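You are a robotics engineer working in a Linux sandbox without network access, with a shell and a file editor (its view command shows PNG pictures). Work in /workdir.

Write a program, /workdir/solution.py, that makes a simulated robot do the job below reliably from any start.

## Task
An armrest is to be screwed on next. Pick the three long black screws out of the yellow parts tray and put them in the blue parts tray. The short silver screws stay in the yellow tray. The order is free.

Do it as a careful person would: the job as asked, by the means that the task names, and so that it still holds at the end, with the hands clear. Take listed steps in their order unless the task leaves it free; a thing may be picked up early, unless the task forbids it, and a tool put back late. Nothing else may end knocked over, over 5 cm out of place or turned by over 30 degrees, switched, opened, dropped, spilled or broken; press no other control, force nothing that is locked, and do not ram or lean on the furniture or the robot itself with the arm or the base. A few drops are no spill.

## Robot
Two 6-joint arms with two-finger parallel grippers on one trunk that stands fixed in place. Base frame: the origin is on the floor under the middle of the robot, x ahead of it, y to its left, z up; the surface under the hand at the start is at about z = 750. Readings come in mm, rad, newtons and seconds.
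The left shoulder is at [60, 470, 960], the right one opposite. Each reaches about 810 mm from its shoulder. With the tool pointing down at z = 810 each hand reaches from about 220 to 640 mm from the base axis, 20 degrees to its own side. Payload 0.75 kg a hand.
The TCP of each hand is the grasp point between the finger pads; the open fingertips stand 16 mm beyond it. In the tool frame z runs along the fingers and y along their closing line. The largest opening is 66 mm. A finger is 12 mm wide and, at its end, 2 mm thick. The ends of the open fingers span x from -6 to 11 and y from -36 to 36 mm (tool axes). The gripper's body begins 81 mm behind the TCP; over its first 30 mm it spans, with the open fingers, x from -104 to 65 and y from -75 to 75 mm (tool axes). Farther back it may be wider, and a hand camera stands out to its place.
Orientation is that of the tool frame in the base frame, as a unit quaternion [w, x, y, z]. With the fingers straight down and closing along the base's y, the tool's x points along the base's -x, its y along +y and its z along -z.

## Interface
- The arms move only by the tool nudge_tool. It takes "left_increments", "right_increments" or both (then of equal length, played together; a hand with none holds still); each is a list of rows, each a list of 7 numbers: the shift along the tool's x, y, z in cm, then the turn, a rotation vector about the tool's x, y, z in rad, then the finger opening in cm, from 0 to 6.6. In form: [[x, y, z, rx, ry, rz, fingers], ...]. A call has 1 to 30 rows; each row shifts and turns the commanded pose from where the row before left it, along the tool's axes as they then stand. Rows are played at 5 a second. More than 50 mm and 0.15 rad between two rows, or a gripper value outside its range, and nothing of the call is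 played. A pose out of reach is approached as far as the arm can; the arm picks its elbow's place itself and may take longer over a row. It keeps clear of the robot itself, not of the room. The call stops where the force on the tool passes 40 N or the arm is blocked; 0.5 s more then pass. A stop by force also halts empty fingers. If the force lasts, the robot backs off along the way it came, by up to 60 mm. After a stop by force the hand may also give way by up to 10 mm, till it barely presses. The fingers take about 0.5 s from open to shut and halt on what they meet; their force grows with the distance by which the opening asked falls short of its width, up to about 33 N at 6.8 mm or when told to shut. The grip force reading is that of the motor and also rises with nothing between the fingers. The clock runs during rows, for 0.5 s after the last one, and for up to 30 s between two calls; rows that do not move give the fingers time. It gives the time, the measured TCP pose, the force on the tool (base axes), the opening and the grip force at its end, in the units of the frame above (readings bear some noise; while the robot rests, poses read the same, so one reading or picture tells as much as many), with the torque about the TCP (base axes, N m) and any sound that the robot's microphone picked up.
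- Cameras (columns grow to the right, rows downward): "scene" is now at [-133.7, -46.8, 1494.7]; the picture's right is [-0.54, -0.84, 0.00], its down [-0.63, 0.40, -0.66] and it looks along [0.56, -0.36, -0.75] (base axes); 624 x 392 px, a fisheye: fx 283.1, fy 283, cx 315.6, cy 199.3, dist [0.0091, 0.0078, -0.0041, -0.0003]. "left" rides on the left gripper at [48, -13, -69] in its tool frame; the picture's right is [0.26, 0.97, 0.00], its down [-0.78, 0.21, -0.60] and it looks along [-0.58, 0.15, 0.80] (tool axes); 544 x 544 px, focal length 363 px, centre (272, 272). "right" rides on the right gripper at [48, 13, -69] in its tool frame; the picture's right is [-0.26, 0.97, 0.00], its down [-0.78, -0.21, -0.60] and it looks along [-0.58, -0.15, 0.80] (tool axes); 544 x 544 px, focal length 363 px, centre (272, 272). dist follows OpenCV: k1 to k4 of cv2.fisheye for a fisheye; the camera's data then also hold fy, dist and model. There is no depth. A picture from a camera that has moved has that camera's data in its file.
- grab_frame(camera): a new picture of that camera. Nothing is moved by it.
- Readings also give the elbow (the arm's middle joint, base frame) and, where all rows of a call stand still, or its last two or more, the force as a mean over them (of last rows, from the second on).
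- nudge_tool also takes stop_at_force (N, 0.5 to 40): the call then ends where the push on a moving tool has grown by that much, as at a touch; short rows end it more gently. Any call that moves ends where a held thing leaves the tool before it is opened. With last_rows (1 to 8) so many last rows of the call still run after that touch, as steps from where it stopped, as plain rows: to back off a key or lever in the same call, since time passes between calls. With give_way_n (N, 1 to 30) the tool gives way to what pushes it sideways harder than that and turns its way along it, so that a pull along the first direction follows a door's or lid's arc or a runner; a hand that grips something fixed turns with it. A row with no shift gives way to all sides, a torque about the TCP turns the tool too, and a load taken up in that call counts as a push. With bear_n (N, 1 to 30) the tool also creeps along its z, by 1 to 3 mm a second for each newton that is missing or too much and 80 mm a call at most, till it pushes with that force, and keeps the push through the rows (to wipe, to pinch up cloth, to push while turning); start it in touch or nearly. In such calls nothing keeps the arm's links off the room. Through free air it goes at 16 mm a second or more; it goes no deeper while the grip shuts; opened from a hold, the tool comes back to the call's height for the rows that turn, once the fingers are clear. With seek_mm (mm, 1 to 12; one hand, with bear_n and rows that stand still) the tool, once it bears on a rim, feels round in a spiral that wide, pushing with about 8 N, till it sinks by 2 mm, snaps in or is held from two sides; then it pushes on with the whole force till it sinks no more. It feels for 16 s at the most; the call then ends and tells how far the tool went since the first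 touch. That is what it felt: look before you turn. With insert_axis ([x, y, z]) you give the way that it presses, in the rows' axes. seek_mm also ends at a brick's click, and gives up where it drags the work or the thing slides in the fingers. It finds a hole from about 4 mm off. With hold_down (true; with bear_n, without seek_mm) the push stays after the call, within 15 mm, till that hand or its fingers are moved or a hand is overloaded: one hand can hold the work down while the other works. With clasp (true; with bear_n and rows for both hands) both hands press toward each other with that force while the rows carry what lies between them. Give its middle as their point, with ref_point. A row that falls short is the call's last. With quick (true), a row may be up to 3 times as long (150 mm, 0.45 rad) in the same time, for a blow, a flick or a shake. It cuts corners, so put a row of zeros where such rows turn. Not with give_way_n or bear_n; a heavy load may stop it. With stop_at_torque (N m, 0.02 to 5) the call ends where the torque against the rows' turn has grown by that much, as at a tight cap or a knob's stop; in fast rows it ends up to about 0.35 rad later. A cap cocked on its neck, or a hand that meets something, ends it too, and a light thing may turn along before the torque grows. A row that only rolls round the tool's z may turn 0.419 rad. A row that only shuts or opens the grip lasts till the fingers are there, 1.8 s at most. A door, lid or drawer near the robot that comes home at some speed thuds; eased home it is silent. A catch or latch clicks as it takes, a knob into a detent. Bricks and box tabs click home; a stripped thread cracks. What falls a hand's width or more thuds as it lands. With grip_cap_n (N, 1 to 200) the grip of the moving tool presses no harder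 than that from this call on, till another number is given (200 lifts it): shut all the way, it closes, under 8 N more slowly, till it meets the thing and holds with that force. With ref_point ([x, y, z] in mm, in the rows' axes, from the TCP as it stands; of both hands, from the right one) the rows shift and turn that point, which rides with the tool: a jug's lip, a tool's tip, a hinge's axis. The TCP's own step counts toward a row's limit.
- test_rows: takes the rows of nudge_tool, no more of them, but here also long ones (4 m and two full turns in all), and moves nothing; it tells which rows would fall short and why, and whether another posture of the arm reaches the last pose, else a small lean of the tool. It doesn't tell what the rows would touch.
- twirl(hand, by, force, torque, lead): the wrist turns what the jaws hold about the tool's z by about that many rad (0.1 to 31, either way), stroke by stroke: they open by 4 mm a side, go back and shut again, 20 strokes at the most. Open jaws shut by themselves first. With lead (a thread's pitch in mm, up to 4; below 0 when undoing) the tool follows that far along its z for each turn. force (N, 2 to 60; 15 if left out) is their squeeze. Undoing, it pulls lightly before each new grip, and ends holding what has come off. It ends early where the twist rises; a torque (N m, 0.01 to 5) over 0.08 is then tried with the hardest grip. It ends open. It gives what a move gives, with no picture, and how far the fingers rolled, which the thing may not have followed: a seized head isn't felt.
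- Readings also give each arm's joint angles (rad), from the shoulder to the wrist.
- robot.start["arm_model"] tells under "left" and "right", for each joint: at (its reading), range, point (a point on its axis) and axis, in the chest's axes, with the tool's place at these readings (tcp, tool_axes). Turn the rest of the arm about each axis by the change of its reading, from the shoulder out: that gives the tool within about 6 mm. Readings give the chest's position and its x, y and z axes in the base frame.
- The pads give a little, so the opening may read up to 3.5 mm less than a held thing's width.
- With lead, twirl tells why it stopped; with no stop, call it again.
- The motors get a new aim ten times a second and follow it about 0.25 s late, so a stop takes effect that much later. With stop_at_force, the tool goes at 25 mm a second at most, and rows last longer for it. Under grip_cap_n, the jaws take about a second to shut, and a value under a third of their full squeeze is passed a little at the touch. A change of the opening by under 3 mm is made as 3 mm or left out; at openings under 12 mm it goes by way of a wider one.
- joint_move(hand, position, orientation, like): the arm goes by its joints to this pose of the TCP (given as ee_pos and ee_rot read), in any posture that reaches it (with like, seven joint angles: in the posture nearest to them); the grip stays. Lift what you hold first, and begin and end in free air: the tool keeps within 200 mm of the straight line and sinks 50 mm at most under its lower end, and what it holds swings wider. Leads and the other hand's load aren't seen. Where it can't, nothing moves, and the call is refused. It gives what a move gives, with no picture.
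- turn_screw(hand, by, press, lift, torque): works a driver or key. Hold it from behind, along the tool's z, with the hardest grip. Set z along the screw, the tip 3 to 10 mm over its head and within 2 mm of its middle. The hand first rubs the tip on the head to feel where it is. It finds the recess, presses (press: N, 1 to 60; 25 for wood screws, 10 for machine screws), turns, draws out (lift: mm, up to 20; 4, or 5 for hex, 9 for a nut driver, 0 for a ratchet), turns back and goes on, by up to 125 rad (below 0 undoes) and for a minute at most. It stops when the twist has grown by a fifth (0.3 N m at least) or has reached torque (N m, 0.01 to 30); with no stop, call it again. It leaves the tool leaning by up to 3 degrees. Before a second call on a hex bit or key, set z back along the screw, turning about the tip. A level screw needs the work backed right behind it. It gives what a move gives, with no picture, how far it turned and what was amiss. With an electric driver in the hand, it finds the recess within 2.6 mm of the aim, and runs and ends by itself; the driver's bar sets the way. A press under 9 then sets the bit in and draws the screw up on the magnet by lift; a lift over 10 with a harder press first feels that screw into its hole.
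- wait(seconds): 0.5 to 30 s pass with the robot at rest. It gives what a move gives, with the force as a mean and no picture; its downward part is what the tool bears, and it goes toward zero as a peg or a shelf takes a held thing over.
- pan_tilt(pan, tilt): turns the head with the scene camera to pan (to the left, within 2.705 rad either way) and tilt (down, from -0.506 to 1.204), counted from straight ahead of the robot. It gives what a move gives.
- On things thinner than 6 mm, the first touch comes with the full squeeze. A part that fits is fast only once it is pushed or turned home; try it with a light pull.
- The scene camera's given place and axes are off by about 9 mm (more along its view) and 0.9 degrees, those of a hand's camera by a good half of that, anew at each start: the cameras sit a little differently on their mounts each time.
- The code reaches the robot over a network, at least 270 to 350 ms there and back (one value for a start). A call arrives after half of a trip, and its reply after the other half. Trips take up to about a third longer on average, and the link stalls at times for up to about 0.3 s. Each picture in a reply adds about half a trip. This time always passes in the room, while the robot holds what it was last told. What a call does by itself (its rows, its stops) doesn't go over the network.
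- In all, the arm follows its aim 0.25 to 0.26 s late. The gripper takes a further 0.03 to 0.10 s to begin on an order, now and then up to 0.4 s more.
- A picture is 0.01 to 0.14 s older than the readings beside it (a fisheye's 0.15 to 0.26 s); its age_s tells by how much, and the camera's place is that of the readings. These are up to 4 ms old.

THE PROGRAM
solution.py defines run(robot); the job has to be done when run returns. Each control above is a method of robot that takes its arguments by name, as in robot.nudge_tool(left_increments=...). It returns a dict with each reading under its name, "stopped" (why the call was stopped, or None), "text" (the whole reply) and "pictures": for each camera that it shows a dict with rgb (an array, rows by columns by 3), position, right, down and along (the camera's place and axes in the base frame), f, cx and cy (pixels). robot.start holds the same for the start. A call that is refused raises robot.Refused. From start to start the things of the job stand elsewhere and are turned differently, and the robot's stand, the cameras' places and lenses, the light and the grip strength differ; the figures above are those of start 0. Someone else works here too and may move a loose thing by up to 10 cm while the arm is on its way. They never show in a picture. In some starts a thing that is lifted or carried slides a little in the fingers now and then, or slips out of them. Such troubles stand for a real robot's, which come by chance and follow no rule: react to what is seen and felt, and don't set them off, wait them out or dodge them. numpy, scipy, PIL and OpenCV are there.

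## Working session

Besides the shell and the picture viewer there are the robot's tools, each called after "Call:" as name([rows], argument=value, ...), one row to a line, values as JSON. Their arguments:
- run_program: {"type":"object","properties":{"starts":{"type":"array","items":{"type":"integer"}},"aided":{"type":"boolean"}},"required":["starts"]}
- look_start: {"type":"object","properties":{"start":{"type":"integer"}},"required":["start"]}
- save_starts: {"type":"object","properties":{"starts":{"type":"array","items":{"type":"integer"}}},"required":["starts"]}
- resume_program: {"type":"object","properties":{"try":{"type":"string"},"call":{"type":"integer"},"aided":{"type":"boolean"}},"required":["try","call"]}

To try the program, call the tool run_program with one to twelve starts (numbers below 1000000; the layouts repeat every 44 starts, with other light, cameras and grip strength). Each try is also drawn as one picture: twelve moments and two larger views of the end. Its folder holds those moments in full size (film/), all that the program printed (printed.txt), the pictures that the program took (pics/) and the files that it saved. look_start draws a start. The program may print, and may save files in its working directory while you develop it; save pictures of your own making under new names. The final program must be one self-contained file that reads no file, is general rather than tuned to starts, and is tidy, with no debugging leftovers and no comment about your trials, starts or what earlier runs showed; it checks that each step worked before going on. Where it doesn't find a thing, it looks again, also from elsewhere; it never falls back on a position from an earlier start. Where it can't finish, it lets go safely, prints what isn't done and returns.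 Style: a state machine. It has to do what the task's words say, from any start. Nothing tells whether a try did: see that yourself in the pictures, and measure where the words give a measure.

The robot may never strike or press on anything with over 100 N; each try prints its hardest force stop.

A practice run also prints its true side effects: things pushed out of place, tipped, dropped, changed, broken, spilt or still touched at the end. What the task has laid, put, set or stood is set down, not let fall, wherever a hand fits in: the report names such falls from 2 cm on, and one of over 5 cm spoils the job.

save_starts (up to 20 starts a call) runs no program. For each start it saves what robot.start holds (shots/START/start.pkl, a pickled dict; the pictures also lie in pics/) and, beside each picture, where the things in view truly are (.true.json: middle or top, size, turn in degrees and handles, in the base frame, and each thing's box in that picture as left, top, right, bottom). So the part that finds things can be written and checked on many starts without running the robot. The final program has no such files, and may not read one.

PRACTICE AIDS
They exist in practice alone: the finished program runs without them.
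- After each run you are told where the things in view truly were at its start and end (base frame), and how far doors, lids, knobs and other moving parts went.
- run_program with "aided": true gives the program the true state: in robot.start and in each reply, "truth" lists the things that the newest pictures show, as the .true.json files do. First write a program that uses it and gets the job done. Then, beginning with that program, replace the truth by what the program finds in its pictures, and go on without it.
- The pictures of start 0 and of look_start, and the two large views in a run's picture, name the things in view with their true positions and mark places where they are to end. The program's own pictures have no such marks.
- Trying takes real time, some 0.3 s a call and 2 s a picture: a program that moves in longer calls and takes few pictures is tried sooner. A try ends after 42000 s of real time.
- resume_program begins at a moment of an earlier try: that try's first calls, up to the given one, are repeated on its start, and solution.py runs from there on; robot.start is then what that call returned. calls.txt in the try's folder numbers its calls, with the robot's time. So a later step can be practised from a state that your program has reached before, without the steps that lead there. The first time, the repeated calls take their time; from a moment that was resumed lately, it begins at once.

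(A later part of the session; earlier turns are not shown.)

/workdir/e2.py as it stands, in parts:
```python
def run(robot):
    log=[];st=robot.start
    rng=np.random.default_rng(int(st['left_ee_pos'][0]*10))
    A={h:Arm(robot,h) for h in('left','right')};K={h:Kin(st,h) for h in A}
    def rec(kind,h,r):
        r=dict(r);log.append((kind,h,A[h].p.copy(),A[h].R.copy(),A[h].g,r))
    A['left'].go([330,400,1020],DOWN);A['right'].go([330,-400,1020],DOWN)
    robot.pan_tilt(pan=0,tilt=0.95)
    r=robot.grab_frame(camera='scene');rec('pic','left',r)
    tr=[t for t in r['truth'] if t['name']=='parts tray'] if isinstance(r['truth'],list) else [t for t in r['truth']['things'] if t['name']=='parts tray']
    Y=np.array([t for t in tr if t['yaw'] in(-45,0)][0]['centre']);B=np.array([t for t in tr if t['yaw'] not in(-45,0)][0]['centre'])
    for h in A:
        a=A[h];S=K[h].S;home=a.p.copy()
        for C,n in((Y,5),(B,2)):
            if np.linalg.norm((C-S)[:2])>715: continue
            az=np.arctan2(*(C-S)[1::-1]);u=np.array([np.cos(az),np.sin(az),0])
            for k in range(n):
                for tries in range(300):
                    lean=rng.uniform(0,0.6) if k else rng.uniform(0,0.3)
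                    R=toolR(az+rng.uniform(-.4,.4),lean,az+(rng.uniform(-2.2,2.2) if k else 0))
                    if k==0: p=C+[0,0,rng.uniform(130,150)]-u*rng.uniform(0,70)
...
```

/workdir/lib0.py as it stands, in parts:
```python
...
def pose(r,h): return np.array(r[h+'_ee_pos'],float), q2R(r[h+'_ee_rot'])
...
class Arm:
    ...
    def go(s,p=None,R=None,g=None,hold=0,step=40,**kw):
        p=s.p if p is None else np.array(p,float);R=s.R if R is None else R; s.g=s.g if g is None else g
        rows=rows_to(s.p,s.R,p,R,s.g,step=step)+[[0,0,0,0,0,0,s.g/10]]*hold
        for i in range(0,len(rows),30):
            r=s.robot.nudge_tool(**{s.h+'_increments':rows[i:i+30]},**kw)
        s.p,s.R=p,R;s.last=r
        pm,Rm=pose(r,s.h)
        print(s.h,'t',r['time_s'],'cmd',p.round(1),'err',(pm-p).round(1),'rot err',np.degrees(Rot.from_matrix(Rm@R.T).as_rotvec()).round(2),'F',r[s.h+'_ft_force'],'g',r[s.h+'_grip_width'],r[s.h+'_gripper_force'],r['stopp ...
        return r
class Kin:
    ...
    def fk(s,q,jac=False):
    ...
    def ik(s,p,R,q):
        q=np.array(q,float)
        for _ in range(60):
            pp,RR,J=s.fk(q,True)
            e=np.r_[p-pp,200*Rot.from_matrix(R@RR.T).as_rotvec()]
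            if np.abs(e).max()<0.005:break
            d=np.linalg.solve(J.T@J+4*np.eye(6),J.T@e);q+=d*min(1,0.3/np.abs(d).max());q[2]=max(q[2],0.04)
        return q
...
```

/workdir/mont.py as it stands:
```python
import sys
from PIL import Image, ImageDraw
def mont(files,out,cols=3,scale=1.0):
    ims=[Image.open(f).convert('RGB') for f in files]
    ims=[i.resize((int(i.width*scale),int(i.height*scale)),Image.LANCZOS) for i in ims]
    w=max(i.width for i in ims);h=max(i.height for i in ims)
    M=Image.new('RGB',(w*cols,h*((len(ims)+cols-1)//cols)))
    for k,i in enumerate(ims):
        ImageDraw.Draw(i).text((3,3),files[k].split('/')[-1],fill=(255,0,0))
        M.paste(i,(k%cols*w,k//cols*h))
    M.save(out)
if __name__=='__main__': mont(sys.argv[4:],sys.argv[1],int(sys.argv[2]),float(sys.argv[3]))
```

View /workdir/a.png

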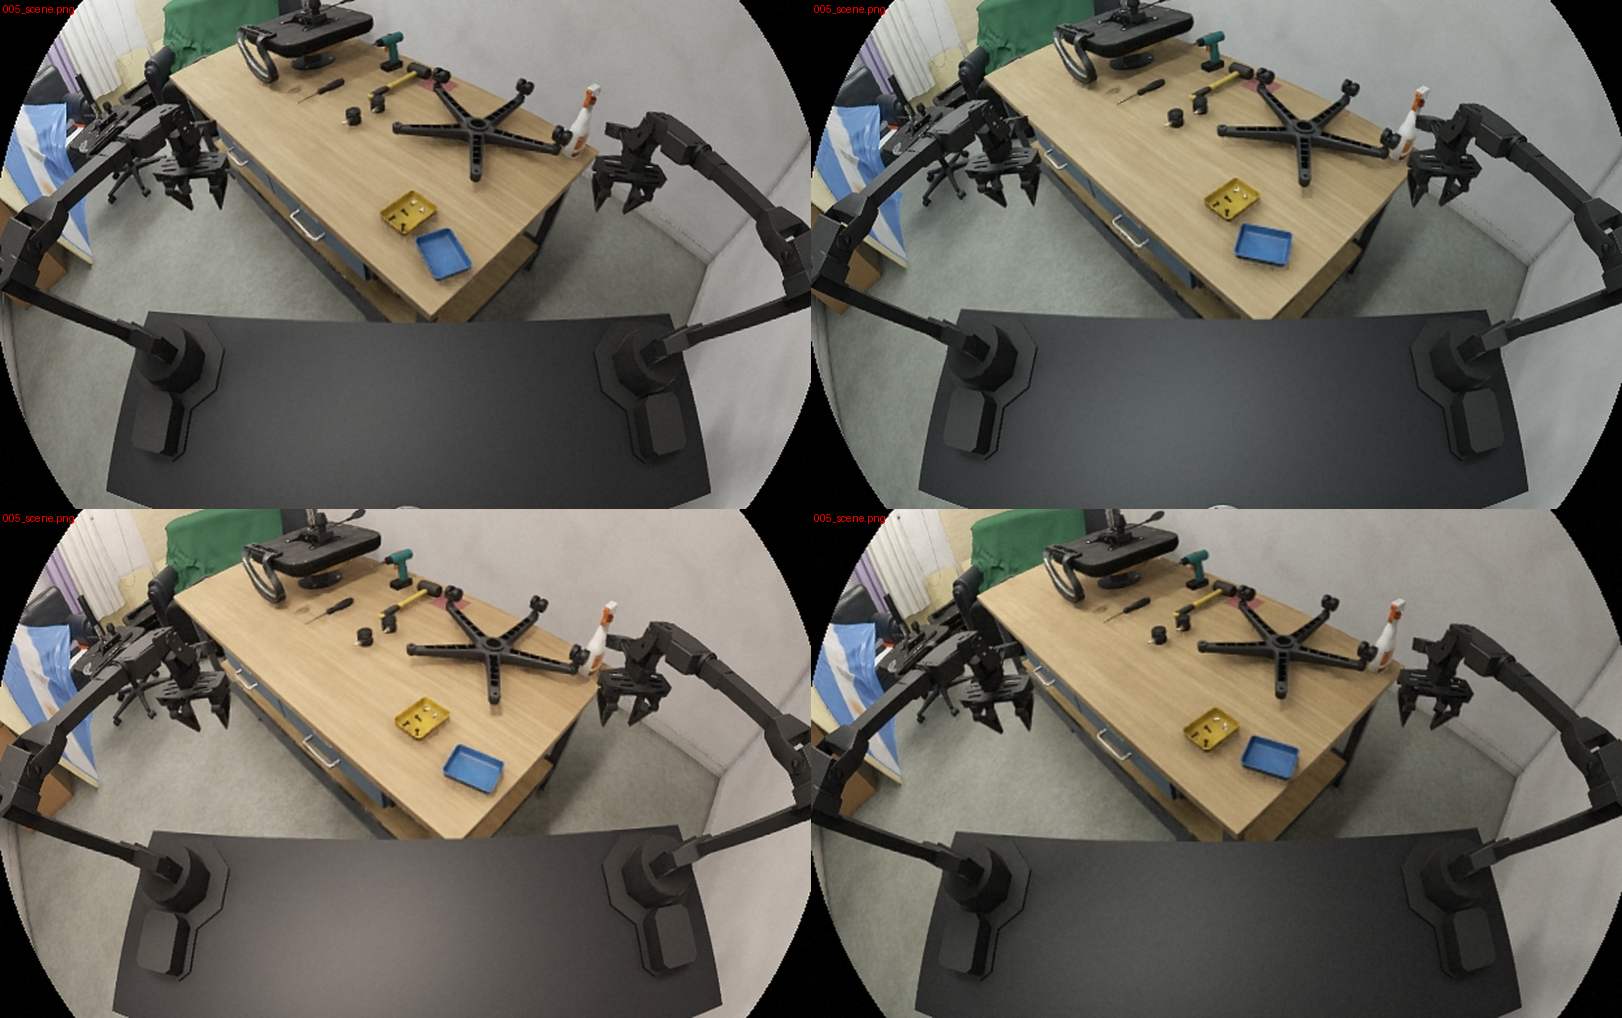

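```bash
cd /workdir; cat > sc.py <<'E'
import cv2
def scene_pix(pic,P):
    v=(P-pic['position'])@np.array([pic['right'],pic['down'],pic['along']]).T
    r=np.hypot(v[...,0],v[...,1]);th=np.arctan2(r,v[...,2])
    td=th*(1+sum(k*th**(2*i+2) for i,k in enumerate(pic['dist'])))
    return (pic['cx']-.5+pic['f']*td*v[...,0]/r).astype(np.float32),(pic['cy']-.5+pic['fy']*td*v[...,1]/r).astype(np.float32)
def find_trays(pic,dbg=None):
    xs=np.arange(150,900,2.5);ys=np.arange(-500,500,2.5)
    P=np.stack([*np.meshgrid(xs,ys,indexing='ij'),np.full((len(xs),len(ys)),768.)],-1)
    top=cv2.remap(pic['rgb'],*scene_pix(pic,P),cv2.INTER_LINEAR)
    L=np.log(cv2.GaussianBlur(top,(0,0),1).astype(np.float32)+8)
    yel=L[...,1]-L[...,2];blu=L[...,2]-L[...,0]
    wood=(blu<-.25)&(top.max(2)>80)
    out={}
    for name,m in(('yellow',(yel>np.median(yel[wood])+.3)&(top.max(2)>50)),('blue',(blu>np.median(blu[wood])+.85)&(top.max(2)>50))):
        m=cv2.morphologyEx(m.astype(np.uint8),cv2.MORPH_CLOSE,np.ones((3,3)))
        best=None
        for c in cv2.findContours(m,cv2.RETR_EXTERNAL,cv2.CHAIN_APPROX_NONE)[0]:
            (cy,cx),(a,b),ang=cv2.minAreaRect(c)
            area=cv2.contourArea(cv2.convexHull(c))*6.25
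            yaw=np.radians(90-ang) if a>b else np.radians(-ang)
            a,b=max(a,b)*2.5,min(a,b)*2.5
            err=abs(a-136)/136+abs(b-106)/106+abs(area-14000)/14000
            if best is None or err<best[0]: best=(err,np.array([xs[0]+2.5*cx,ys[0]+2.5*cy]),yaw,a,b,area)
        out[name]=best
    if dbg is not None: dbg.append(top)
    return out
E
cat > t3.py <<'E'
from lib0 import *
import json
exec(open('sc.py').read())
for s in range(46):
    d=pickle.load(open(f'shots/{s}/start.pkl','rb'))
    th=json.load(open(f'shots/{s}/pics/000_scene.true.json'))['things']
    o=find_trays(d['pictures']['scene']);t=f'{s} '
    for n,b in o.items():
        tr=[x for x in th if x['name']=='parts tray' and (x['yaw'] in(-45,0))==(n=='yellow')]
        t+=f"| {n} e{b[0]:.2f} {b[3]:.0f}x{b[4]:.0f} {b[5]:.0f} "+(f"{(b[1]-tr[0]['centre'][:2]).round()} {(np.degrees(b[2])-tr[0]['yaw']+90)%180-90:.0f}" if tr else str(b[1].round()))
    print(t)
E
python3 t3.py
```

```text
0 | yellow e0.05 136x104 13528 [ 6. -3.] 0| blue e0.33 126x96 11703 [ 8. -6.] -0
1 | yellow e0.03 136x108 14159 [18. -3.] 0| blue e0.29 130x96 11991 [17. -5.] -1
2 | yellow e0.02 138x106 13891 [ -2. -16.] 0| blue e0.30 129x96 11859 [  4. -17.] 1
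3 | yellow e0.07 133x108 13553 [-12. -10.] 0| blue e0.35 123x98 11541 [-5. -8.] -0
4 | yellow e0.09 133x104 13300 [-27.   9.] 0| blue e0.36 126x95 11494 [-23.   8.] 1
5 | yellow e0.10 136x106 12616 [3. 8.] 0| blue e0.31 126x98 11819 [3. 6.] -0
6 | yellow e0.05 138x108 14212 [17. -6.] 0| blue e0.26 129x98 12156 [18. -5.] 0
7 | yellow e0.05 136x104 13591 [4. 6.] 0| blue e0.35 124x96 11581 [6. 3.] 1
8 | yellow e0.05 138x108 14253 [29. -0.] 0| blue e0.32 132x92 11722 [30. -4.] 1
9 | yellow e0.12 140x100 13484 [18. 14.] 0| blue e0.16 129x104 12738 [27.  8.] 4
10 | yellow e0.04 134x108 13803 [693. 143.]| blue e0.39 124x96 11000 [ 10. -14.] -1
11 | yellow e0.13 133x103 12988 [-14.   3.] 0| blue e0.40 124x94 11197 [-9.  5.] -1
12 | yellow e0.02 136x108 13931 [-10.  -0.] 0| blue e0.29 125x100 11906 [-11.  -3.] 0
13 | yellow e0.09 133x104 13350 [ 4. -3.] 0| blue e0.34 127x95 11622 [ 6. -4.] 0
14 | yellow e0.09 131x108 13538 [-18.  15.] 0| blue e0.36 123x97 11409 [-15.  19.] -0
15 | yellow e0.07 134x104 13353 [-11.  -7.] 0| blue e0.36 127x94 11472 [-8. -7.] -0
16 | yellow e0.21 129x101 12456 [-26.   6.] 0| blue e0.46 125x90 10738 [-18.   6.] 3
17 | yellow e0.15 129x104 12894 [-27. -13.] 0| blue e0.49 121x91 10625 [-20. -11.] -0
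18 | yellow e0.11 131x104 13206 [ -5. -11.] 0| blue e0.34 127x95 11647 [ -4. -12.] -0
19 | yellow e0.11 140x110 14650 [ 22. -13.] 0| blue e0.19 127x103 12597 [ 21. -12.] -0
20 | yellow e0.10 138x111 14488 [15. 13.] 0| blue e0.30 125x99 11900 [15. 11.] -1
21 | yellow e0.11 138x111 14669 [16.  2.] 0| blue e0.25 130x98 12091 [18. -6.] 1
22 | yellow e0.02 136x106 13738 [ 2. 21.] 0| blue e0.39 126x93 11309 [ 4. 20.] 0
23 | yellow e0.07 133x108 13666 [  2. -27.] 0| blue e0.34 124x98 11547 [  9. -27.] -1
24 | yellow e0.09 133x104 13331 [-2.  1.] 0| blue e0.39 124x94 11288 [-1.  1.] -0
25 | yellow e0.07 138x103 13609 [ -1. -15.] 0| blue e0.27 127x98 12116 [ -1. -16.] 2
26 | yellow e0.08 136x111 14369 [5. 9.] 0| blue e0.35 123x97 11606 [5. 8.] 0
27 | yellow e0.07 133x108 13556 [10. -3.] 0| blue e0.44 123x93 10953 [12. -3.] 0
28 | yellow e0.04 138x104 13891 [-0.  2.] 0| blue e0.35 125x96 11541 [ 2. -0.] 0
29 | yellow e0.04 134x106 13591 [-2. -9.] 0| blue e0.38 127x92 11341 [ 2. -7.] 0
30 | yellow e0.19 131x101 12572 [-19. -10.] 0| blue e0.44 122x94 10956 [-10.  -6.] 2
31 | yellow e0.15 133x101 12891 [ 0. -4.] 0| blue e0.43 121x94 11062 [ 5. -4.] -1
32 | yellow e0.17 140x98 13175 [ 8. -6.] 0| blue e0.34 130x96 11234 [11. -5.] 1
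33 | yellow e0.14 140x103 12894 [-19. -10.] 0| blue e0.43 123x93 11072 [-15.  -8.] -0
34 | yellow e0.06 134x110 13838 [ 7. -2.] 0| blue e0.38 123x95 11391 [ 7. -5.] -0
35 | yellow e0.13 133x103 13044 [-6.  4.] 0| blue e0.45 124x91 10944 [1. 4.] -1
36 | yellow e0.11 138x111 14706 [28.  4.] 0| blue e0.26 133x95 12166 [22. -2.] 0
37 | yellow e0.08 134x111 14241 [-4.  2.] 0| blue e0.34 128x94 11644 [-3.  4.] 0
38 | yellow e0.03 134x106 13750 [ 2. 11.] 0| blue e0.34 128x94 11628 [4. 7.] 1
39 | yellow e0.14 129x104 13041 [-14.  20.] 0| blue e0.35 124x97 11466 [-12.  21.] 0
40 | yellow e0.22 145x111 15422 [ 28. -17.] 0| blue e0.18 137x97 12797 [ 18. -22.] -1
41 | yellow e0.02 138x106 14088 [14. -5.] 0| blue e0.31 130x94 11781 [13. -6.] 0
42 | yellow e0.02 138x106 13972 [ 11. -19.] 0| blue e0.31 130x95 11794 [ 14. -17.] 0
43 | yellow e0.04 134x106 13656 [-1. 13.] 0| blue e0.37 123x96 11494 [ 2. 10.] -1
44 | yellow e0.19 143x111 15144 [36. -6.] 0| blue e0.21 131x99 12512 [26. -6.] -2
45 | yellow e0.10 141x108 14544 [11. -6.] 0| blue e0.23 133x97 12322 [ 8. -8.] -1
```

```bash
cd /workdir; python3 - <<'E'
s=open('e2.py').read()
import re
a=s.index("    tr=[t for");b=s.index("    for h in A:\n        a=A[h]")
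s=s[:a]+"    o=find_trays(r['pictures']['scene']);Y=np.r_[o['yellow'][1],763];B=np.r_[o['blue'][1],763]\n"+s[b:]
s=s.replace("print(s.h","print(s.h")
open('e2.py','w').write(s)
s=open('lib0.py').read().replace("        print(s.h,'t'","        if r['stopped']:print(s.h,'t'")
open('lib0.py','w').write(s)
E
cat lib0.py sc.py e2.py > solution.py
```

```text
(no output)
```

Call:
run_program(starts=[1,19,33,39], aided=true)

```text
start 1: the program ran to its end; ended at 122 s after 88 calls; force stops 1, the hardest at 40 N; side effects: none; picture: runs/006_start1/film.png
truly, at the start (base frame, mm): parts tray middle [392.0, -81.0, 763.0], turned -157.0 degrees; long screw middle [480.0, 16.0, 759.0], turned -61.0 degrees; parts tray middle [525.0, 2.0, 763.0], turned -45.0 degrees
truly, at the end (base frame, mm): parts tray middle [392.0, -81.0, 763.0], turned -157.0 degrees; short screw middle [542.0, -34.0, 759.0], turned -138.0 degrees; parts tray middle [525.0, 2.0, 763.0], turned -45.0 degrees; five-star base middle [905.0, -241.0, 789.0], turned -45.0 degrees; fifth swivel hood of the base middle [775.0, -467.0, 845.0], turned to -0.0 degrees (shut 0.0, open 360.0); fifth twin wheel of the base middle [780.0, -472.0, 863.0], turned to -0.0 degrees (shut 0.0, open 360.0)
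truly, parts that move: spares drawer slides from 0 (shut) to 360 (open) mm: 0 at the start, 0 to 0 on the way, 0 at the end; third swivel hood of the base turns from 0 (shut) to 360 (open) degrees: -0 at the start, -0 to -0 on the way, -0 at the end; third twin wheel of the base turns from 0 (shut) to 360 (open) degrees: 0 at the start, 0 to 0 on the way, 0 at the end; fifth twin wheel of the base turns from 0 (shut) to 360 (open) degrees: -0 at the start, -0 to -0 on the way, -0 at the end; fifth swivel hood of the base turns from 0 (shut) to 360 (open) degrees: -0 at the start, -0 to -0 on the way, -0 at the end
right t 111.9 cmd [ 376.  -125.2  914.1] err [236.7  10.7  65.5] rot err [-28.79 -23.55 102.59] F [-16.6, -13.7, -5.2] g 65.8 0.0 stopped in row 2 (right hand): the force on the tool passed its limit at 40 N (the readings are from after the stop); the commanded pose is now the measured one []

start 19: the program ran to its end; ended at 96 s after 59 calls; force stops 0; side effects: none; picture: runs/006_start19/film.png
truly, at the start (base frame, mm): long screw middle [546.0, 22.0, 759.0], turned -108.0 degrees; parts tray middle [407.0, -97.0, 763.0], turned 76.0 degrees; long screw middle [567.0, -14.0, 759.0], turned -14.0 degrees; parts tray middle [561.0, -23.0, 763.0], turned -45.0 degrees; short screw middle [577.0, -60.0, 759.0], turned -138.0 degrees; short screw middle [603.0, -37.0, 759.0], turned 175.0 degrees
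truly, at the end (base frame, mm): long screw middle [546.0, 22.0, 759.0], turned -108.0 degrees; parts tray middle [341.0, -54.0, 763.0], turned 75.0 degrees; long screw middle [516.0, -9.0, 759.0], turned -61.0 degrees; long screw middle [567.0, -14.0, 759.0], turned -14.0 degrees
truly, parts that move: spares drawer slides from 0 (shut) to 360 (open) mm: 0 at the start, 0 to 0 on the way, 0 at the end; third swivel hood of the base turns from 0 (shut) to 360 (open) degrees: -0 at the start, -0 to -0 on the way, -0 at the end; third twin wheel of the base turns from 0 (shut) to 360 (open) degrees: 0 at the start, 0 to 0 on the way, 0 at the end; fourth swivel hood of the base turns from 0 (shut) to 360 (open) degrees: -0 at the start, -0 to -0 on the way, -0 at the end; fourth twin wheel of the base turns from 0 (shut) to 360 (open) degrees: 0 at the start, 0 to 0 on the way, 0 at the end

start 33: the program ran to its end; ended at 120 s after 76 calls; force stops 0; side effects: none; picture: runs/006_start33/film.png
truly, at the start (base frame, mm): long screw middle [545.0, 23.0, 759.0], turned -108.0 degrees; parts tray middle [391.0, -142.0, 763.0], turned 61.0 degrees; long screw middle [515.0, -8.0, 759.0], turned -61.0 degrees; long screw middle [567.0, -13.0, 759.0], turned -14.0 degrees; parts tray middle [560.0, -23.0, 763.0], turned -45.0 degrees; short screw middle [577.0, -59.0, 759.0], turned -138.0 degrees; short screw middle [602.0, -37.0, 759.0], turned 175.0 degrees
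truly, at the end (base frame, mm): parts tray middle [391.0, -142.0, 763.0], turned 61.0 degrees; five-star base middle [870.0, -276.0, 789.0], turned -45.0 degrees; short screw middle [577.0, -59.0, 759.0], turned -138.0 degrees; fifth twin wheel of the base middle [744.0, -507.0, 863.0], turned to -0.0 degrees (shut 0.0, open 360.0); fifth swivel hood of the base middle [740.0, -502.0, 845.0], turned to -0.0 degrees (shut 0.0, open 360.0); parts tray middle [560.0, -23.0, 763.0], turned -45.0 degrees; spray bottle trigger middle [785.0, -573.0, 975.0], turned to -0.0 degrees (shut 0.0, open 20.0)
truly, parts that move: spares drawer slides from 0 (shut) to 360 (open) mm: 0 at the start, 0 to 0 on the way, 0 at the end; third swivel hood of the base turns from 0 (shut) to 360 (open) degrees: -0 at the start, -0 to -0 on the way, -0 at the end; third twin wheel of the base turns from 0 (shut) to 360 (open) degrees: 0 at the start, 0 to 0 on the way, 0 at the end; fifth twin wheel of the base turns from 0 (shut) to 360 (open) degrees: -0 at the start, -0 to -0 on the way, -0 at the end; fifth swivel hood of the base turns from 0 (shut) to 360 (open) degrees: -0 at the start, -0 to -0 on the way, -0 at the end; spray bottle trigger turns from 0 (shut) to 20 (open) degrees: -0 at the start, -0 to -0 on the way, -0 at the end

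start 39: the program ran to its end; ended at 126 s after 88 calls; force stops 2, the hardest at 40 N; side effects: none; picture: runs/006_start39/film.png
truly, at the start (base frame, mm): parts tray middle [436.0, -137.0, 763.0], turned -112.0 degrees; long screw middle [487.0, 24.0, 759.0], turned -61.0 degrees; parts tray middle [532.0, 9.0, 763.0], turned -45.0 degrees
truly, at the end (base frame, mm): parts tray middle [436.0, -137.0, 763.0], turned -112.0 degrees; parts tray middle [503.0, 3.0, 763.0], turned -55.0 degrees
truly, parts that move: spares drawer slides from 0 (shut) to 360 (open) mm: 0 at the start, 0 to 0 on the way, 0 at the end
right t 92.7 cmd [530.6  13.  837.9] err [ -0.1  -4.  -24.4] rot err [-1.69  1.87 -0.09] F [-7.4, -6.9, 0.4] g 24.6 0.1 stopped in row 2 (right hand): the force on the tool passed its limit at 40 N (the readings are from after the stop); the commanded pose is now the measured one []
right t 95.8 cmd [496.1  25.3 845.6] err [ 39.  -19.7 -46.2] rot err [  33.57   64.87 -130.18] F [-21.5, -20.7, 0.3] g 24.6 0.0 stopped in row 6 (right hand): the force on the tool passed its limit at 40 N (the readings are from after the stop); the commanded pose is now the measured one []
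```

```bash
cd /workdir; cat > t4.py <<'E'
from lib0 import *
np.set_printoptions(linewidth=200,suppress=True,precision=1)
import sys
for s in map(int,sys.argv[1:]):
    st,log=pickle.load(open(f'runs/006_start{s}/log.pkl','rb'))
    K={h:Kin(st,h) for h in('left','right')};prev={}
    for kind,h,p,R,g,r in log:
        if kind!='move':continue
        k=K[h];qr=np.array(r[h+'_joint angles'])[k.J];pm,Rm=pose(r,h)
        qm=k.ik(pm,Rm,qr);qc=k.ik(p,R,qr)
        if h in prev: print(s,h[0],f"{r['time_s']:5.1f} el{qm[2]:.2f}",'dqc',' '.join(f'{x:6.0f}' for x in (qc-prev[h][0])*1e3),'| dqm',' '.join(f'{x:6.0f}' for x in (qm-prev[h][1])*1e3),'| lag',' '.join(f'{x:5.0f}' for x in (qm-qc)*1e3),'| fk',np.linalg.norm(k.fk(qr)[0]-pm).round(1),'F',round(np.linalg.norm(r[h+'_ft_force'])),'S' if r['stopped'] else '')
        prev[h]=qc,qm
E
python3 t4.py 39
```

```text
39 l  11.8 el0.58 dqc      0     -0      0     -0     -0     -0 | dqm      1      9    -18     -0     13     -4 | lag    -0     6   -20     2    16     5 | fk 0.6 F 19 
39 l  13.5 el0.75 dqc     20    -93    168     -0    -76     20 | dqm     19    -51    164      0    -76     14 | lag    -2    48   -25     3    16    -2 | fk 0.7 F 36 
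39 l  14.7 el0.55 dqc    -23    112   -203      0     91    -23 | dqm    -18     72   -201     -0     88    -17 | lag     2     8   -23     3    13     4 | fk 0.7 F 34 
39 l  15.9 el0.68 dqc      2    -91    136     -0    -45      2 | dqm     -0    -52    135     -0    -42     -1 | lag    -0    47   -24     2    16     0 | fk 0.4 F 37 
39 l  19.4 el1.04 dqc     53     21    340   -185   -889   1492 | dqm     49    -28    356   -171   -887   1473 | lag    -4    -2    -8    17    18   -19 | fk 0.8 F 19 
39 l  21.1 el1.03 dqc      7     -9    -22      1     32      1 | dqm      8     -0     -8     -7     17     18 | lag    -3     7     6     8     4    -2 | fk 0.8 F 15 
39 l  22.4 el1.03 dqc    -10     14     12      2    -28     -6 | dqm     -4      1      2     -5    -24      8 | lag     3    -7    -4     1     7    12 | fk 0.6 F 8 
39 l  23.6 el1.03 dqc      7      4     -9     -4      6      8 | dqm      2      2      3     -2     -2     -1 | lag    -2    -9     8     3    -2     3 | fk 0.2 F 15 
39 l  29.7 el1.09 dqc   -102    -50     58    270     60  -2956 | dqm    -99     -9     54    271     59  -2960 | lag     1    31     4     5    -3    -1 | fk 0.4 F 7 
39 l  31.4 el0.99 dqc     11     37    -91    -11     53     21 | dqm      8      3    -94     -8     58     14 | lag    -2    -2     1     7     2    -7 | fk 1.1 F 26 
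39 l  32.6 el1.03 dqc     -6     -7     43      7    -36    -12 | dqm     -2     -2     36      1    -33     -5 | lag     2     2    -6     1     6     0 | fk 0.3 F 12 
39 l  33.9 el1.09 dqc     25    -50     60    -15    -12     32 | dqm     21    -13     61     -7    -13     24 | lag    -2    38    -5     9     4    -8 | fk 0.4 F 29 
39 l  35.7 el1.13 dqc     26    -17     39     18     95    412 | dqm     25    -17     38     10     85    411 | lag    -4    39    -6     1    -6    -9 | fk 0.3 F 26 
39 l  37.4 el1.13 dqc      2     -7      6     -1      1      3 | dqm      3     -7      3     -2      3      5 | lag    -3    39    -9     1    -4    -7 | fk 0.6 F 25 
39 l  38.7 el1.15 dqc     -5     -2     15      3    -13     -7 | dqm     -1     -2     14      3     -4     -4 | lag     2    39    -9    -0     5    -3 | fk 0.9 F 28 
39 l  40.0 el1.13 dqc      6     17    -39     -4     22      9 | dqm      2     -1    -17     -1     11      4 | lag    -2    22    13     3    -7    -8 | fk 0.4 F 10 
39 l  42.3 el0.82 dqc     20    171   -306   -111    115    738 | dqm     20    143   -313   -113    122    746 | lag    -2    -6     6     1    -0    -0 | fk 0.2 F 30 
39 l  44.1 el0.95 dqc     15    -99    154     -8    -54     20 | dqm     14    -51    135     -6    -44     15 | lag    -3    41   -12     3    10    -5 | fk 1.1 F 32 
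39 l  45.3 el0.80 dqc    -16    109   -170      8     60    -21 | dqm    -15     61   -151      8     48    -17 | lag    -1    -7     7     2    -2    -0 | fk 0.7 F 30 
39 l  46.5 el0.89 dqc     -7    -64    113      2    -49     -6 | dqm     -5    -14     93      2    -37     -4 | lag     1    43   -13     2     9     1 | fk 0.5 F 34 
39 l  49.7 el0.61 dqc    220     22   -304     27    419    273 | dqm    216    -27   -285     19    405    270 | lag    -3    -6     6    -6    -5    -2 | fk 1.1 F 34 
39 l  51.5 el0.59 dqc     -5      1    -14      1     12     -5 | dqm     -1      6    -24      3     19     -2 | lag    -0    -2    -4    -4     1     1 | fk 0.5 F 8 
39 l  52.9 el0.59 dqc    -31     29      9      7    -38    -32 | dqm    -31     33     -1      8    -26    -29 | lag     0     2   -14    -3    14     4 | fk 0.8 F 18 
39 l  54.1 el0.59 dqc     40    -30     -6    -10     36     41 | dqm     38     -1      2     -8     24     35 | lag    -2    30    -6    -2     2    -1 | fk 0.3 F 13 
39 l  57.7 el0.83 dqc    -83     45    230    209   -527  -1676 | dqm    -80     10    239    205   -524  -1671 | lag     1    -5     3    -6     6     3 | fk 0.4 F 27 
39 l  59.4 el0.78 dqc     -9      7    -53     -2     47      1 | dqm    -10      6    -50      1     38      0 | lag     0    -6     7    -2    -3     3 | fk 0.4 F 32 
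39 l  60.7 el0.82 dqc      6     27     51     10    -78    -13 | dqm      5     22     43      6    -72     -9 | lag    -1   -11    -1    -6     3     7 | fk 0.3 F 9 
39 l  62.0 el0.82 dqc     -1    -36     -6     -8     41     11 | dqm      0      2     -2     -3     31      2 | lag    -1    26     3    -2    -8    -1 | fk 0.7 F 19 
39 r  74.2 el0.85 dqc     -0      0     -0      0      0     -0 | dqm      0     -1      1     -0     -1      0 | lag    -4    -7     2     1     8     1 | fk 0.9 F 26 
39 r  75.9 el0.86 dqc     -0    -15     27     -0    -12      1 | dqm      0     -1      8     -1     -8     -2 | lag    -4     7   -17     1    12    -1 | fk 0.8 F 16 
39 r  77.2 el0.79 dqc     -2     49    -89      2     40     -6 | dqm     -0     37    -73      1     32      1 | lag    -2    -6    -1    -0     4     6 | fk 0.7 F 33 
39 r  78.4 el0.92 dqc     -3    -84    149     -2    -65      4 | dqm     -0    -37    133      1    -59      0 | lag     0    40   -17     2    10     2 | fk 1.0 F 34 
39 r  80.6 el0.76 dqc    -43    216   -167    194   -228   -811 | dqm    -40    173   -161    185   -220   -802 | lag     3    -3   -11    -7    18    12 | fk 1.1 F 26 
39 r  82.4 el0.70 dqc     15     25    -50    -10     24     21 | dqm     10     32    -59     -7     21     14 | lag    -2     4   -20    -4    15     5 | fk 0.5 F 36 
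39 r  83.6 el0.80 dqc    -14    -40     98     12    -57    -24 | dqm    -10     -2     99      9    -57    -20 | lag     2    42   -19    -6    15     9 | fk 0.8 F 38 
39 r  84.9 el0.66 dqc     -8     63   -150     -1     87      0 | dqm     -8     19   -139      1     81      1 | lag     3    -2    -8    -4     9    10 | fk 0.6 F 38 
39 r  89.5 el0.61 dqc    -39     28    -33     -9    -37   1751 | dqm    -40     38    -52     -6    -24   1746 | lag     2     8   -27    -1    22     5 | fk 0.4 F 38 
39 r  91.3 el0.58 dqc     -2     10    -36     -0     26      0 | dqm     -2      7    -30      2     21     -3 | lag     2     6   -20     1    17     2 | fk 0.4 F 39 
39 r  92.7 el0.72 dqc     16    -67    162     -3    -96      9 | dqm      8    -16    141     -2    -84      6 | lag    -5    56   -41     2    29    -2 | fk 0.3 F 10 S
39 r  93.9 el0.63 dqc    -19     47   -108      7     62    -17 | dqm    -15     27    -89      2     47     -9 | lag    -1    36   -21    -2    14     6 | fk 0.4 F 38 
39 r  95.8 el0.74 dqc     23   -167    351    239   -226  -3229 | dqm      6    -13    111      0    -95   -467 | lag   -18   190  -262  -242   145  2768 | fk 0.7 F 30 S
39 r  97.5 el0.79 dqc     -4     -6     -6     -2     12      1 | dqm     -1      1     46      3    -19     -2 | lag   -16   198  -210  -237   113  2765 | fk 0.5 F 38 
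39 r  98.7 el0.79 dqc    -11     51    -60      4     12    -10 | dqm      7     -0     -0     -2    -16      5 | lag     2   146  -150  -243    86  2780 | fk 0.1 F 6 
39 r  99.9 el0.76 dqc     16    -54     70     -6    -20     15 | dqm    -12     -1    -26      3     34     -9 | lag   -26   200  -246  -234   139  2756 | fk 0.7 F 19 
39 r 104.8 el0.95 dqc    -54     95   -163   -158     62   2327 | dqm     35    -60    193    129    -61   2173 | lag    63    45   110    53    16  2603 | fk 0.4 F 31 
39 r 106.5 el0.98 dqc     -6     14    -27      2     15     -5 | dqm      5    -14     30     -3    -22      3 | lag    74    17   168    48   -21  2612 | fk 0.9 F 31 
39 r 107.8 el0.96 dqc     17     24    -35    -14      9     25 | dqm     -5     -1    -26      6     10     -6 | lag    52    -8   178    68   -19  2580 | fk 0.6 F 28 
39 r 109.0 el1.03 dqc     -4    -36     19      0     18     -1 | dqm     -8    -21     67      9    -14    -17 | lag    48     8   226    76   -52  2565 | fk 0.4 F 31 
39 r 112.2 el0.49 dqc     62   -541    752   -249    122    -27 | dqm    -39     -4   -539    318    349   -297 | lag   -53   544 -1065   643   175  2294 | fk 1.1 F 37 
39 r 113.8 el0.52 dqc      1     -6    -10      1     16     -1 | dqm     -5      8     34      9     -5    -13 | lag   -59   558 -1021   651   154  2282 | fk 0.8 F 35 
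39 r 115.1 el0.48 dqc    -15     33      5      1    -39    -13 | dqm     17     13    -45    -12     -7     22 | lag   -26   538 -1071   638   187  2317 | fk 1.2 F 35 
39 r 116.3 el0.51 dqc     22    -39    -15     -2     55     19 | dqm    -24     -3     32     13     10    -22 | lag   -73   574 -1024   653   141  2276 | fk 0.8 F 36 
39 r 118.1 el0.70 dqc    -23    255   -253    102    127    259 | dqm     19     -8    190    152   -332    144 | lag   -32   311  -581   703  -317  2161 | fk 1.0 F 8 
39 r 119.8 el0.70 dqc     -1     -9     15      0     -6     -1 | dqm      3      2     -2     -6      0     15 | lag   -28   322  -598   696  -311  2177 | fk 0.4 F 23 
39 r 121.0 el0.68 dqc     -0      8     -4      0     -4     -0 | dqm      2     14    -14     -5     -2      7 | lag   -25   328  -608   691  -308  2185 | fk 0.9 F 36 
39 r 122.3 el0.78 dqc     -2     25    -65     -0     40     -2 | dqm     -3     -4    100     48    -34    -67 | lag   -26   299  -443   739  -383  2120 | fk 0.5 F 37 
```

```bash
cd /workdir; python3 t4.py 1 | tail -42 | cut -c1-175; for s in 19 33; do python3 t4.py $s | awk '{print $4,$NF}' | sort | tr '\n' ';'; echo; done
```

```text
1 l  35.9 el0.88 dqc     -5     24    -21      2     -4     -5 | dqm     -5      7     -5      2     -7     -3 | lag     2    -8     4     4     6     4 | fk 0.8 F 24 
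1 l  37.2 el0.93 dqc      0    -46     58     -3    -11      5 | dqm      0      3     46     -1     -6     -1 | lag     2    41    -8     6    12    -1 | fk 0.5 F 31 
1 l  39.3 el0.62 dqc     30    155   -306    302    162   -694 | dqm     25    113   -304    295    157   -688 | lag    -3    -2    -6    -1     7     5 | fk 0.3 F 32 
1 l  41.2 el0.59 dqc      0      8    -23     -1     15      1 | dqm      0     13    -33     -0     20     -1 | lag    -3     3   -16    -1    13     3 | fk 0.6 F 32 
1 l  42.5 el0.60 dqc     -4     -4     18      3    -15     -6 | dqm      1      4      8     -0     -7     -3 | lag     3    11   -26    -4    20     6 | fk 0.9 F 11 
1 l  43.8 el0.64 dqc     -1    -21     35      1    -14     -2 | dqm     -1      3     47      2    -20     -4 | lag     3    36   -15    -3    14     5 | fk 0.3 F 30 
1 l  47.5 el0.85 dqc    192   -218    188     57    266   -473 | dqm    189   -261    206     55    250   -469 | lag    -0    -8     3    -4    -1     8 | fk 0.3 F 27 
1 l  49.4 el0.85 dqc     -1     -8     -2     -0     11     -0 | dqm     -0      1     -3      0      6     -1 | lag     1     2     2    -4    -5     6 | fk 0.9 F 4 
1 l  50.7 el0.85 dqc      1      9      3      0    -12     -1 | dqm      0     -1      1      0     -5     -3 | lag     0    -8     0    -4     2     4 | fk 0.8 F 5 
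1 l  51.9 el0.86 dqc      4    -15     14     -1      1      5 | dqm      1      0     13     -0      0      1 | lag    -4     7    -0    -3     1     0 | fk 0.4 F 14 
1 l  54.4 el1.10 dqc     83     13    247   -273   -462   -522 | dqm     80      7    234   -264   -451   -526 | lag    -7     1   -14     6    12    -4 | fk 0.3 F 8 
1 l  56.3 el1.11 dqc     -5     -7      9      3     -3     -6 | dqm      1      0     11     -4     -5     -1 | lag    -1     9   -12    -0    11     1 | fk 0.2 F 12 
1 l  57.6 el1.08 dqc     -6     27    -44      7     16    -12 | dqm     -4     12    -30      8      6    -13 | lag     1    -6     2     1     1    -1 | fk 0.5 F 23 
1 l  58.9 el1.08 dqc     17    -16     24    -12     -5     25 | dqm     12     -1      7     -8     -2     19 | lag    -4     9   -15     5     4    -7 | fk 0.5 F 9 
1 r  70.4 el0.71 dqc     -0      0     -0      0      0      0 | dqm     -0      3     -4      1      4     -3 | lag    -4     2    -9    -3    11    -0 | fk 0.6 F 16 
1 r  72.2 el0.68 dqc      4     27    -53     -2     26      6 | dqm      5     17    -38      0     13      4 | lag    -2    -7     6    -1    -2    -3 | fk 0.5 F 37 
1 r  73.5 el0.71 dqc     -2    -25     57      1    -32     -5 | dqm     -1      0     36      3    -20     -3 | lag    -1    17   -15     0    10    -0 | fk 0.5 F 24 
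1 r  74.8 el0.71 dqc     -1      2    -16     -0     14      0 | dqm     -0      1     -1      1      4      0 | lag    -0    17    -0     2     1    -1 | fk 0.7 F 7 
1 r  78.7 el0.98 dqc     86     -8    289   -213   -528  -1416 | dqm     83     -9    272   -210   -510  -1416 | lag    -3    16   -18     5    18    -1 | fk 0.3 F 18 
1 r  80.6 el0.98 dqc      2     -1     -4     -1      5      2 | dqm      1      0     -0     -0      0      1 | lag    -4    16   -14     5    13    -2 | fk 0.4 F 9 
1 r  81.9 el0.98 dqc      3      9     -9     -2      0      4 | dqm      4      0     -1     -2      0      1 | lag    -3     8    -6     5    13    -4 | fk 0.8 F 19 
1 r  83.4 el0.99 dqc    -11    -13     18      7     -6    -15 | dqm     -5     -1      6      3     -3     -9 | lag     3    20   -18     1    16     1 | fk 0.6 F 21 
1 r  87.4 el0.93 dqc    -65    122   -283    150    396  -2838 | dqm    -65      5    -59    219    128  -1590 | lag     4   -97   207    70  -253  1250 | fk 0.8 F 31 
1 r  89.3 el0.95 dqc    -16     90   -179      3     89    -13 | dqm    -13     -0     21    -13    -14      0 | lag     7  -187   407    54  -356  1264 | fk 0.2 F 13 
1 r  90.6 el0.89 dqc     18    -34     76     -5    -43     18 | dqm      1     26    -64      5     37     -1 | lag   -11  -127   266    64  -275  1245 | fk 1.0 F 31 
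1 r  91.9 el0.96 dqc     -7    -89    163      3    -74    -11 | dqm     15     -5     72     -2    -34      5 | lag    11   -44   176    58  -236  1261 | fk 0.9 F 34 
1 r  93.0 el0.95 dqc     61    -40    147    -42   -383  -1451 | dqm      3      1     -4    -12      8     -5 | lag   -46    -2    25    87   155  2708 | fk 0.4 F 12 
1 r  94.8 el0.94 dqc     25     26    -55    -19     29     35 | dqm    -13     -1    -17     -3      6     -5 | lag   -85   -29    63   103   132  2667 | fk 1.0 F 15 
1 r  96.1 el0.90 dqc    -34    -56    131     26    -75    -48 | dqm     26      2    -40    -10     25     21 | lag   -25    29  -108    68   231  2736 | fk 1.0 F 22 
1 r  97.4 el1.00 dqc     -4     29    -89      3     60     -5 | dqm     -0    -27    104      5    -54     -6 | lag   -22   -28    85    70   118  2735 | fk 0.8 F 32 
1 r  98.4 el1.00 dqc     59    171   -345   -143    307   4815 | dqm      0     -2      4     -5     -6    -11 | lag   -81  -200   434   209  -195 -2091 | fk 0.4 F 33 
1 r 100.3 el0.90 dqc    -29     28    -60     15     27    -37 | dqm     18     11   -109    -15     58     22 | lag   -34  -218   384   179  -164 -2032 | fk 0.3 F 31 
1 r 101.6 el1.00 dqc     28     -4     13    -13     -5     32 | dqm     -4     -8    106      4    -58    -12 | lag   -66  -222   477   197  -217 -2076 | fk 0.6 F 32 
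1 r 102.9 el0.94 dqc    -17    -52     79      6    -29    -15 | dqm      0      1    -57     -1     45      2 | lag   -49  -169   340   190  -144 -2058 | fk 0.3 F 15 
1 r 107.2 el0.59 dqc     -4   -597    861    128    155    988 | dqm   -134    -50   -355   -395    292   1054 | lag  -180   379  -876  -333    -6 -1993 | fk 0.9 F 32 
1 r 109.1 el0.61 dqc     -1     -0    -32      0     33     -1 | dqm      2     -4     16      0     -2     10 | lag  -177   375  -828  -333   -41 -1982 | fk 0.5 F 22 
1 r 110.5 el0.34 dqc    -21      1     44      0    -45    -21 | dqm      0    125   -270      9    113    -38 | lag  -156   500 -1142  -324   116 -1999 | fk 0.2 F 4 
1 r 111.9 el0.51 dqc      9    -18    -31     -0     49      9 | dqm      1    -56    171     -3    -41     19 | lag  -164   462  -940  -327    26 -1990 | fk 0.9 F 22 S
1 r 114.5 el0.25 dqc     26    145     45    106   -423   1980 | dqm      1    175   -251     34    179    856 | lag  -188   492 -1235  -399   629 -3114 | fk 0.8 F 3 
1 r 116.1 el0.28 dqc      7    -23     30     -1     -8      7 | dqm      0    -10     23     -2    -10      7 | lag  -195   505 -1242  -399   626 -3114 | fk 0.5 F 7 
1 r 117.4 el0.49 dqc    -11     30    -34      3      4    -12 | dqm      1    -48    215     -5   -104     38 | lag  -183   427  -994  -408   518 -3064 | fk 1.4 F 9 
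1 r 118.6 el0.26 dqc      7    -37     39     -2     -3      7 | dqm      1     49   -233      1    116    -35 | lag  -189   513 -1265  -405   637 -3106 | fk 0.9 F 12 
el0.47 33;el0.54 35;el0.61 31;el0.61 7;el0.62 32;el0.62 39;el0.65 26;el0.66 18;el0.66 30;el0.66 6;el0.69 32;el0.74 35;el0.76 36;el0.78 29;el0.82 28;el0.86 18;el0.88 32;el0.90 10;el0.90 8;el0.93 16;el0.94 25;el0.98 28;el0.99 10;el0.99 25;el1.04 29;el1.05 28;el1.08 27;el1.31 19;el1.36 19;el1.37 17;el1.37 21;el1.61 10;el1.63 14;el1.64 10;el1.64 17;
el0.51 35;el0.52 35;el0.53 35;el0.55 34;el0.59 40;el0.61 14;el0.61 27;el0.64 38;el0.68 34;el0.70 17;el0.70 3;el0.72 34;el0.73 12;el0.73 31;el0.74 31;el0.75 14;el0.76 36;el0.77 19;el0.78 26;el0.78 27;el0.79 18;el0.80 14;el0.82 27;el0.83 34;el0.84 30;el0.85 27;el0.86 15;el0.87 26;el0.87 33;el0.87 33;el0.88 10;el0.88 23;el0.89 32;el0.90 20;el0.90 30;el0.90 33;el0.91 26;el0.92 7;el0.92 8;el0.95 10;el0.95 7;el0.96 29;el0.97 28;el1.03 27;el1.06 13;el1.06 9;el1.09 18;
```

```bash
cd /workdir; python3 mont.py a.png 6 0.55 $(ls runs/006_start1/pics/*{left,right}.png | grep -v 000_) 
```

```text
(no output)
```

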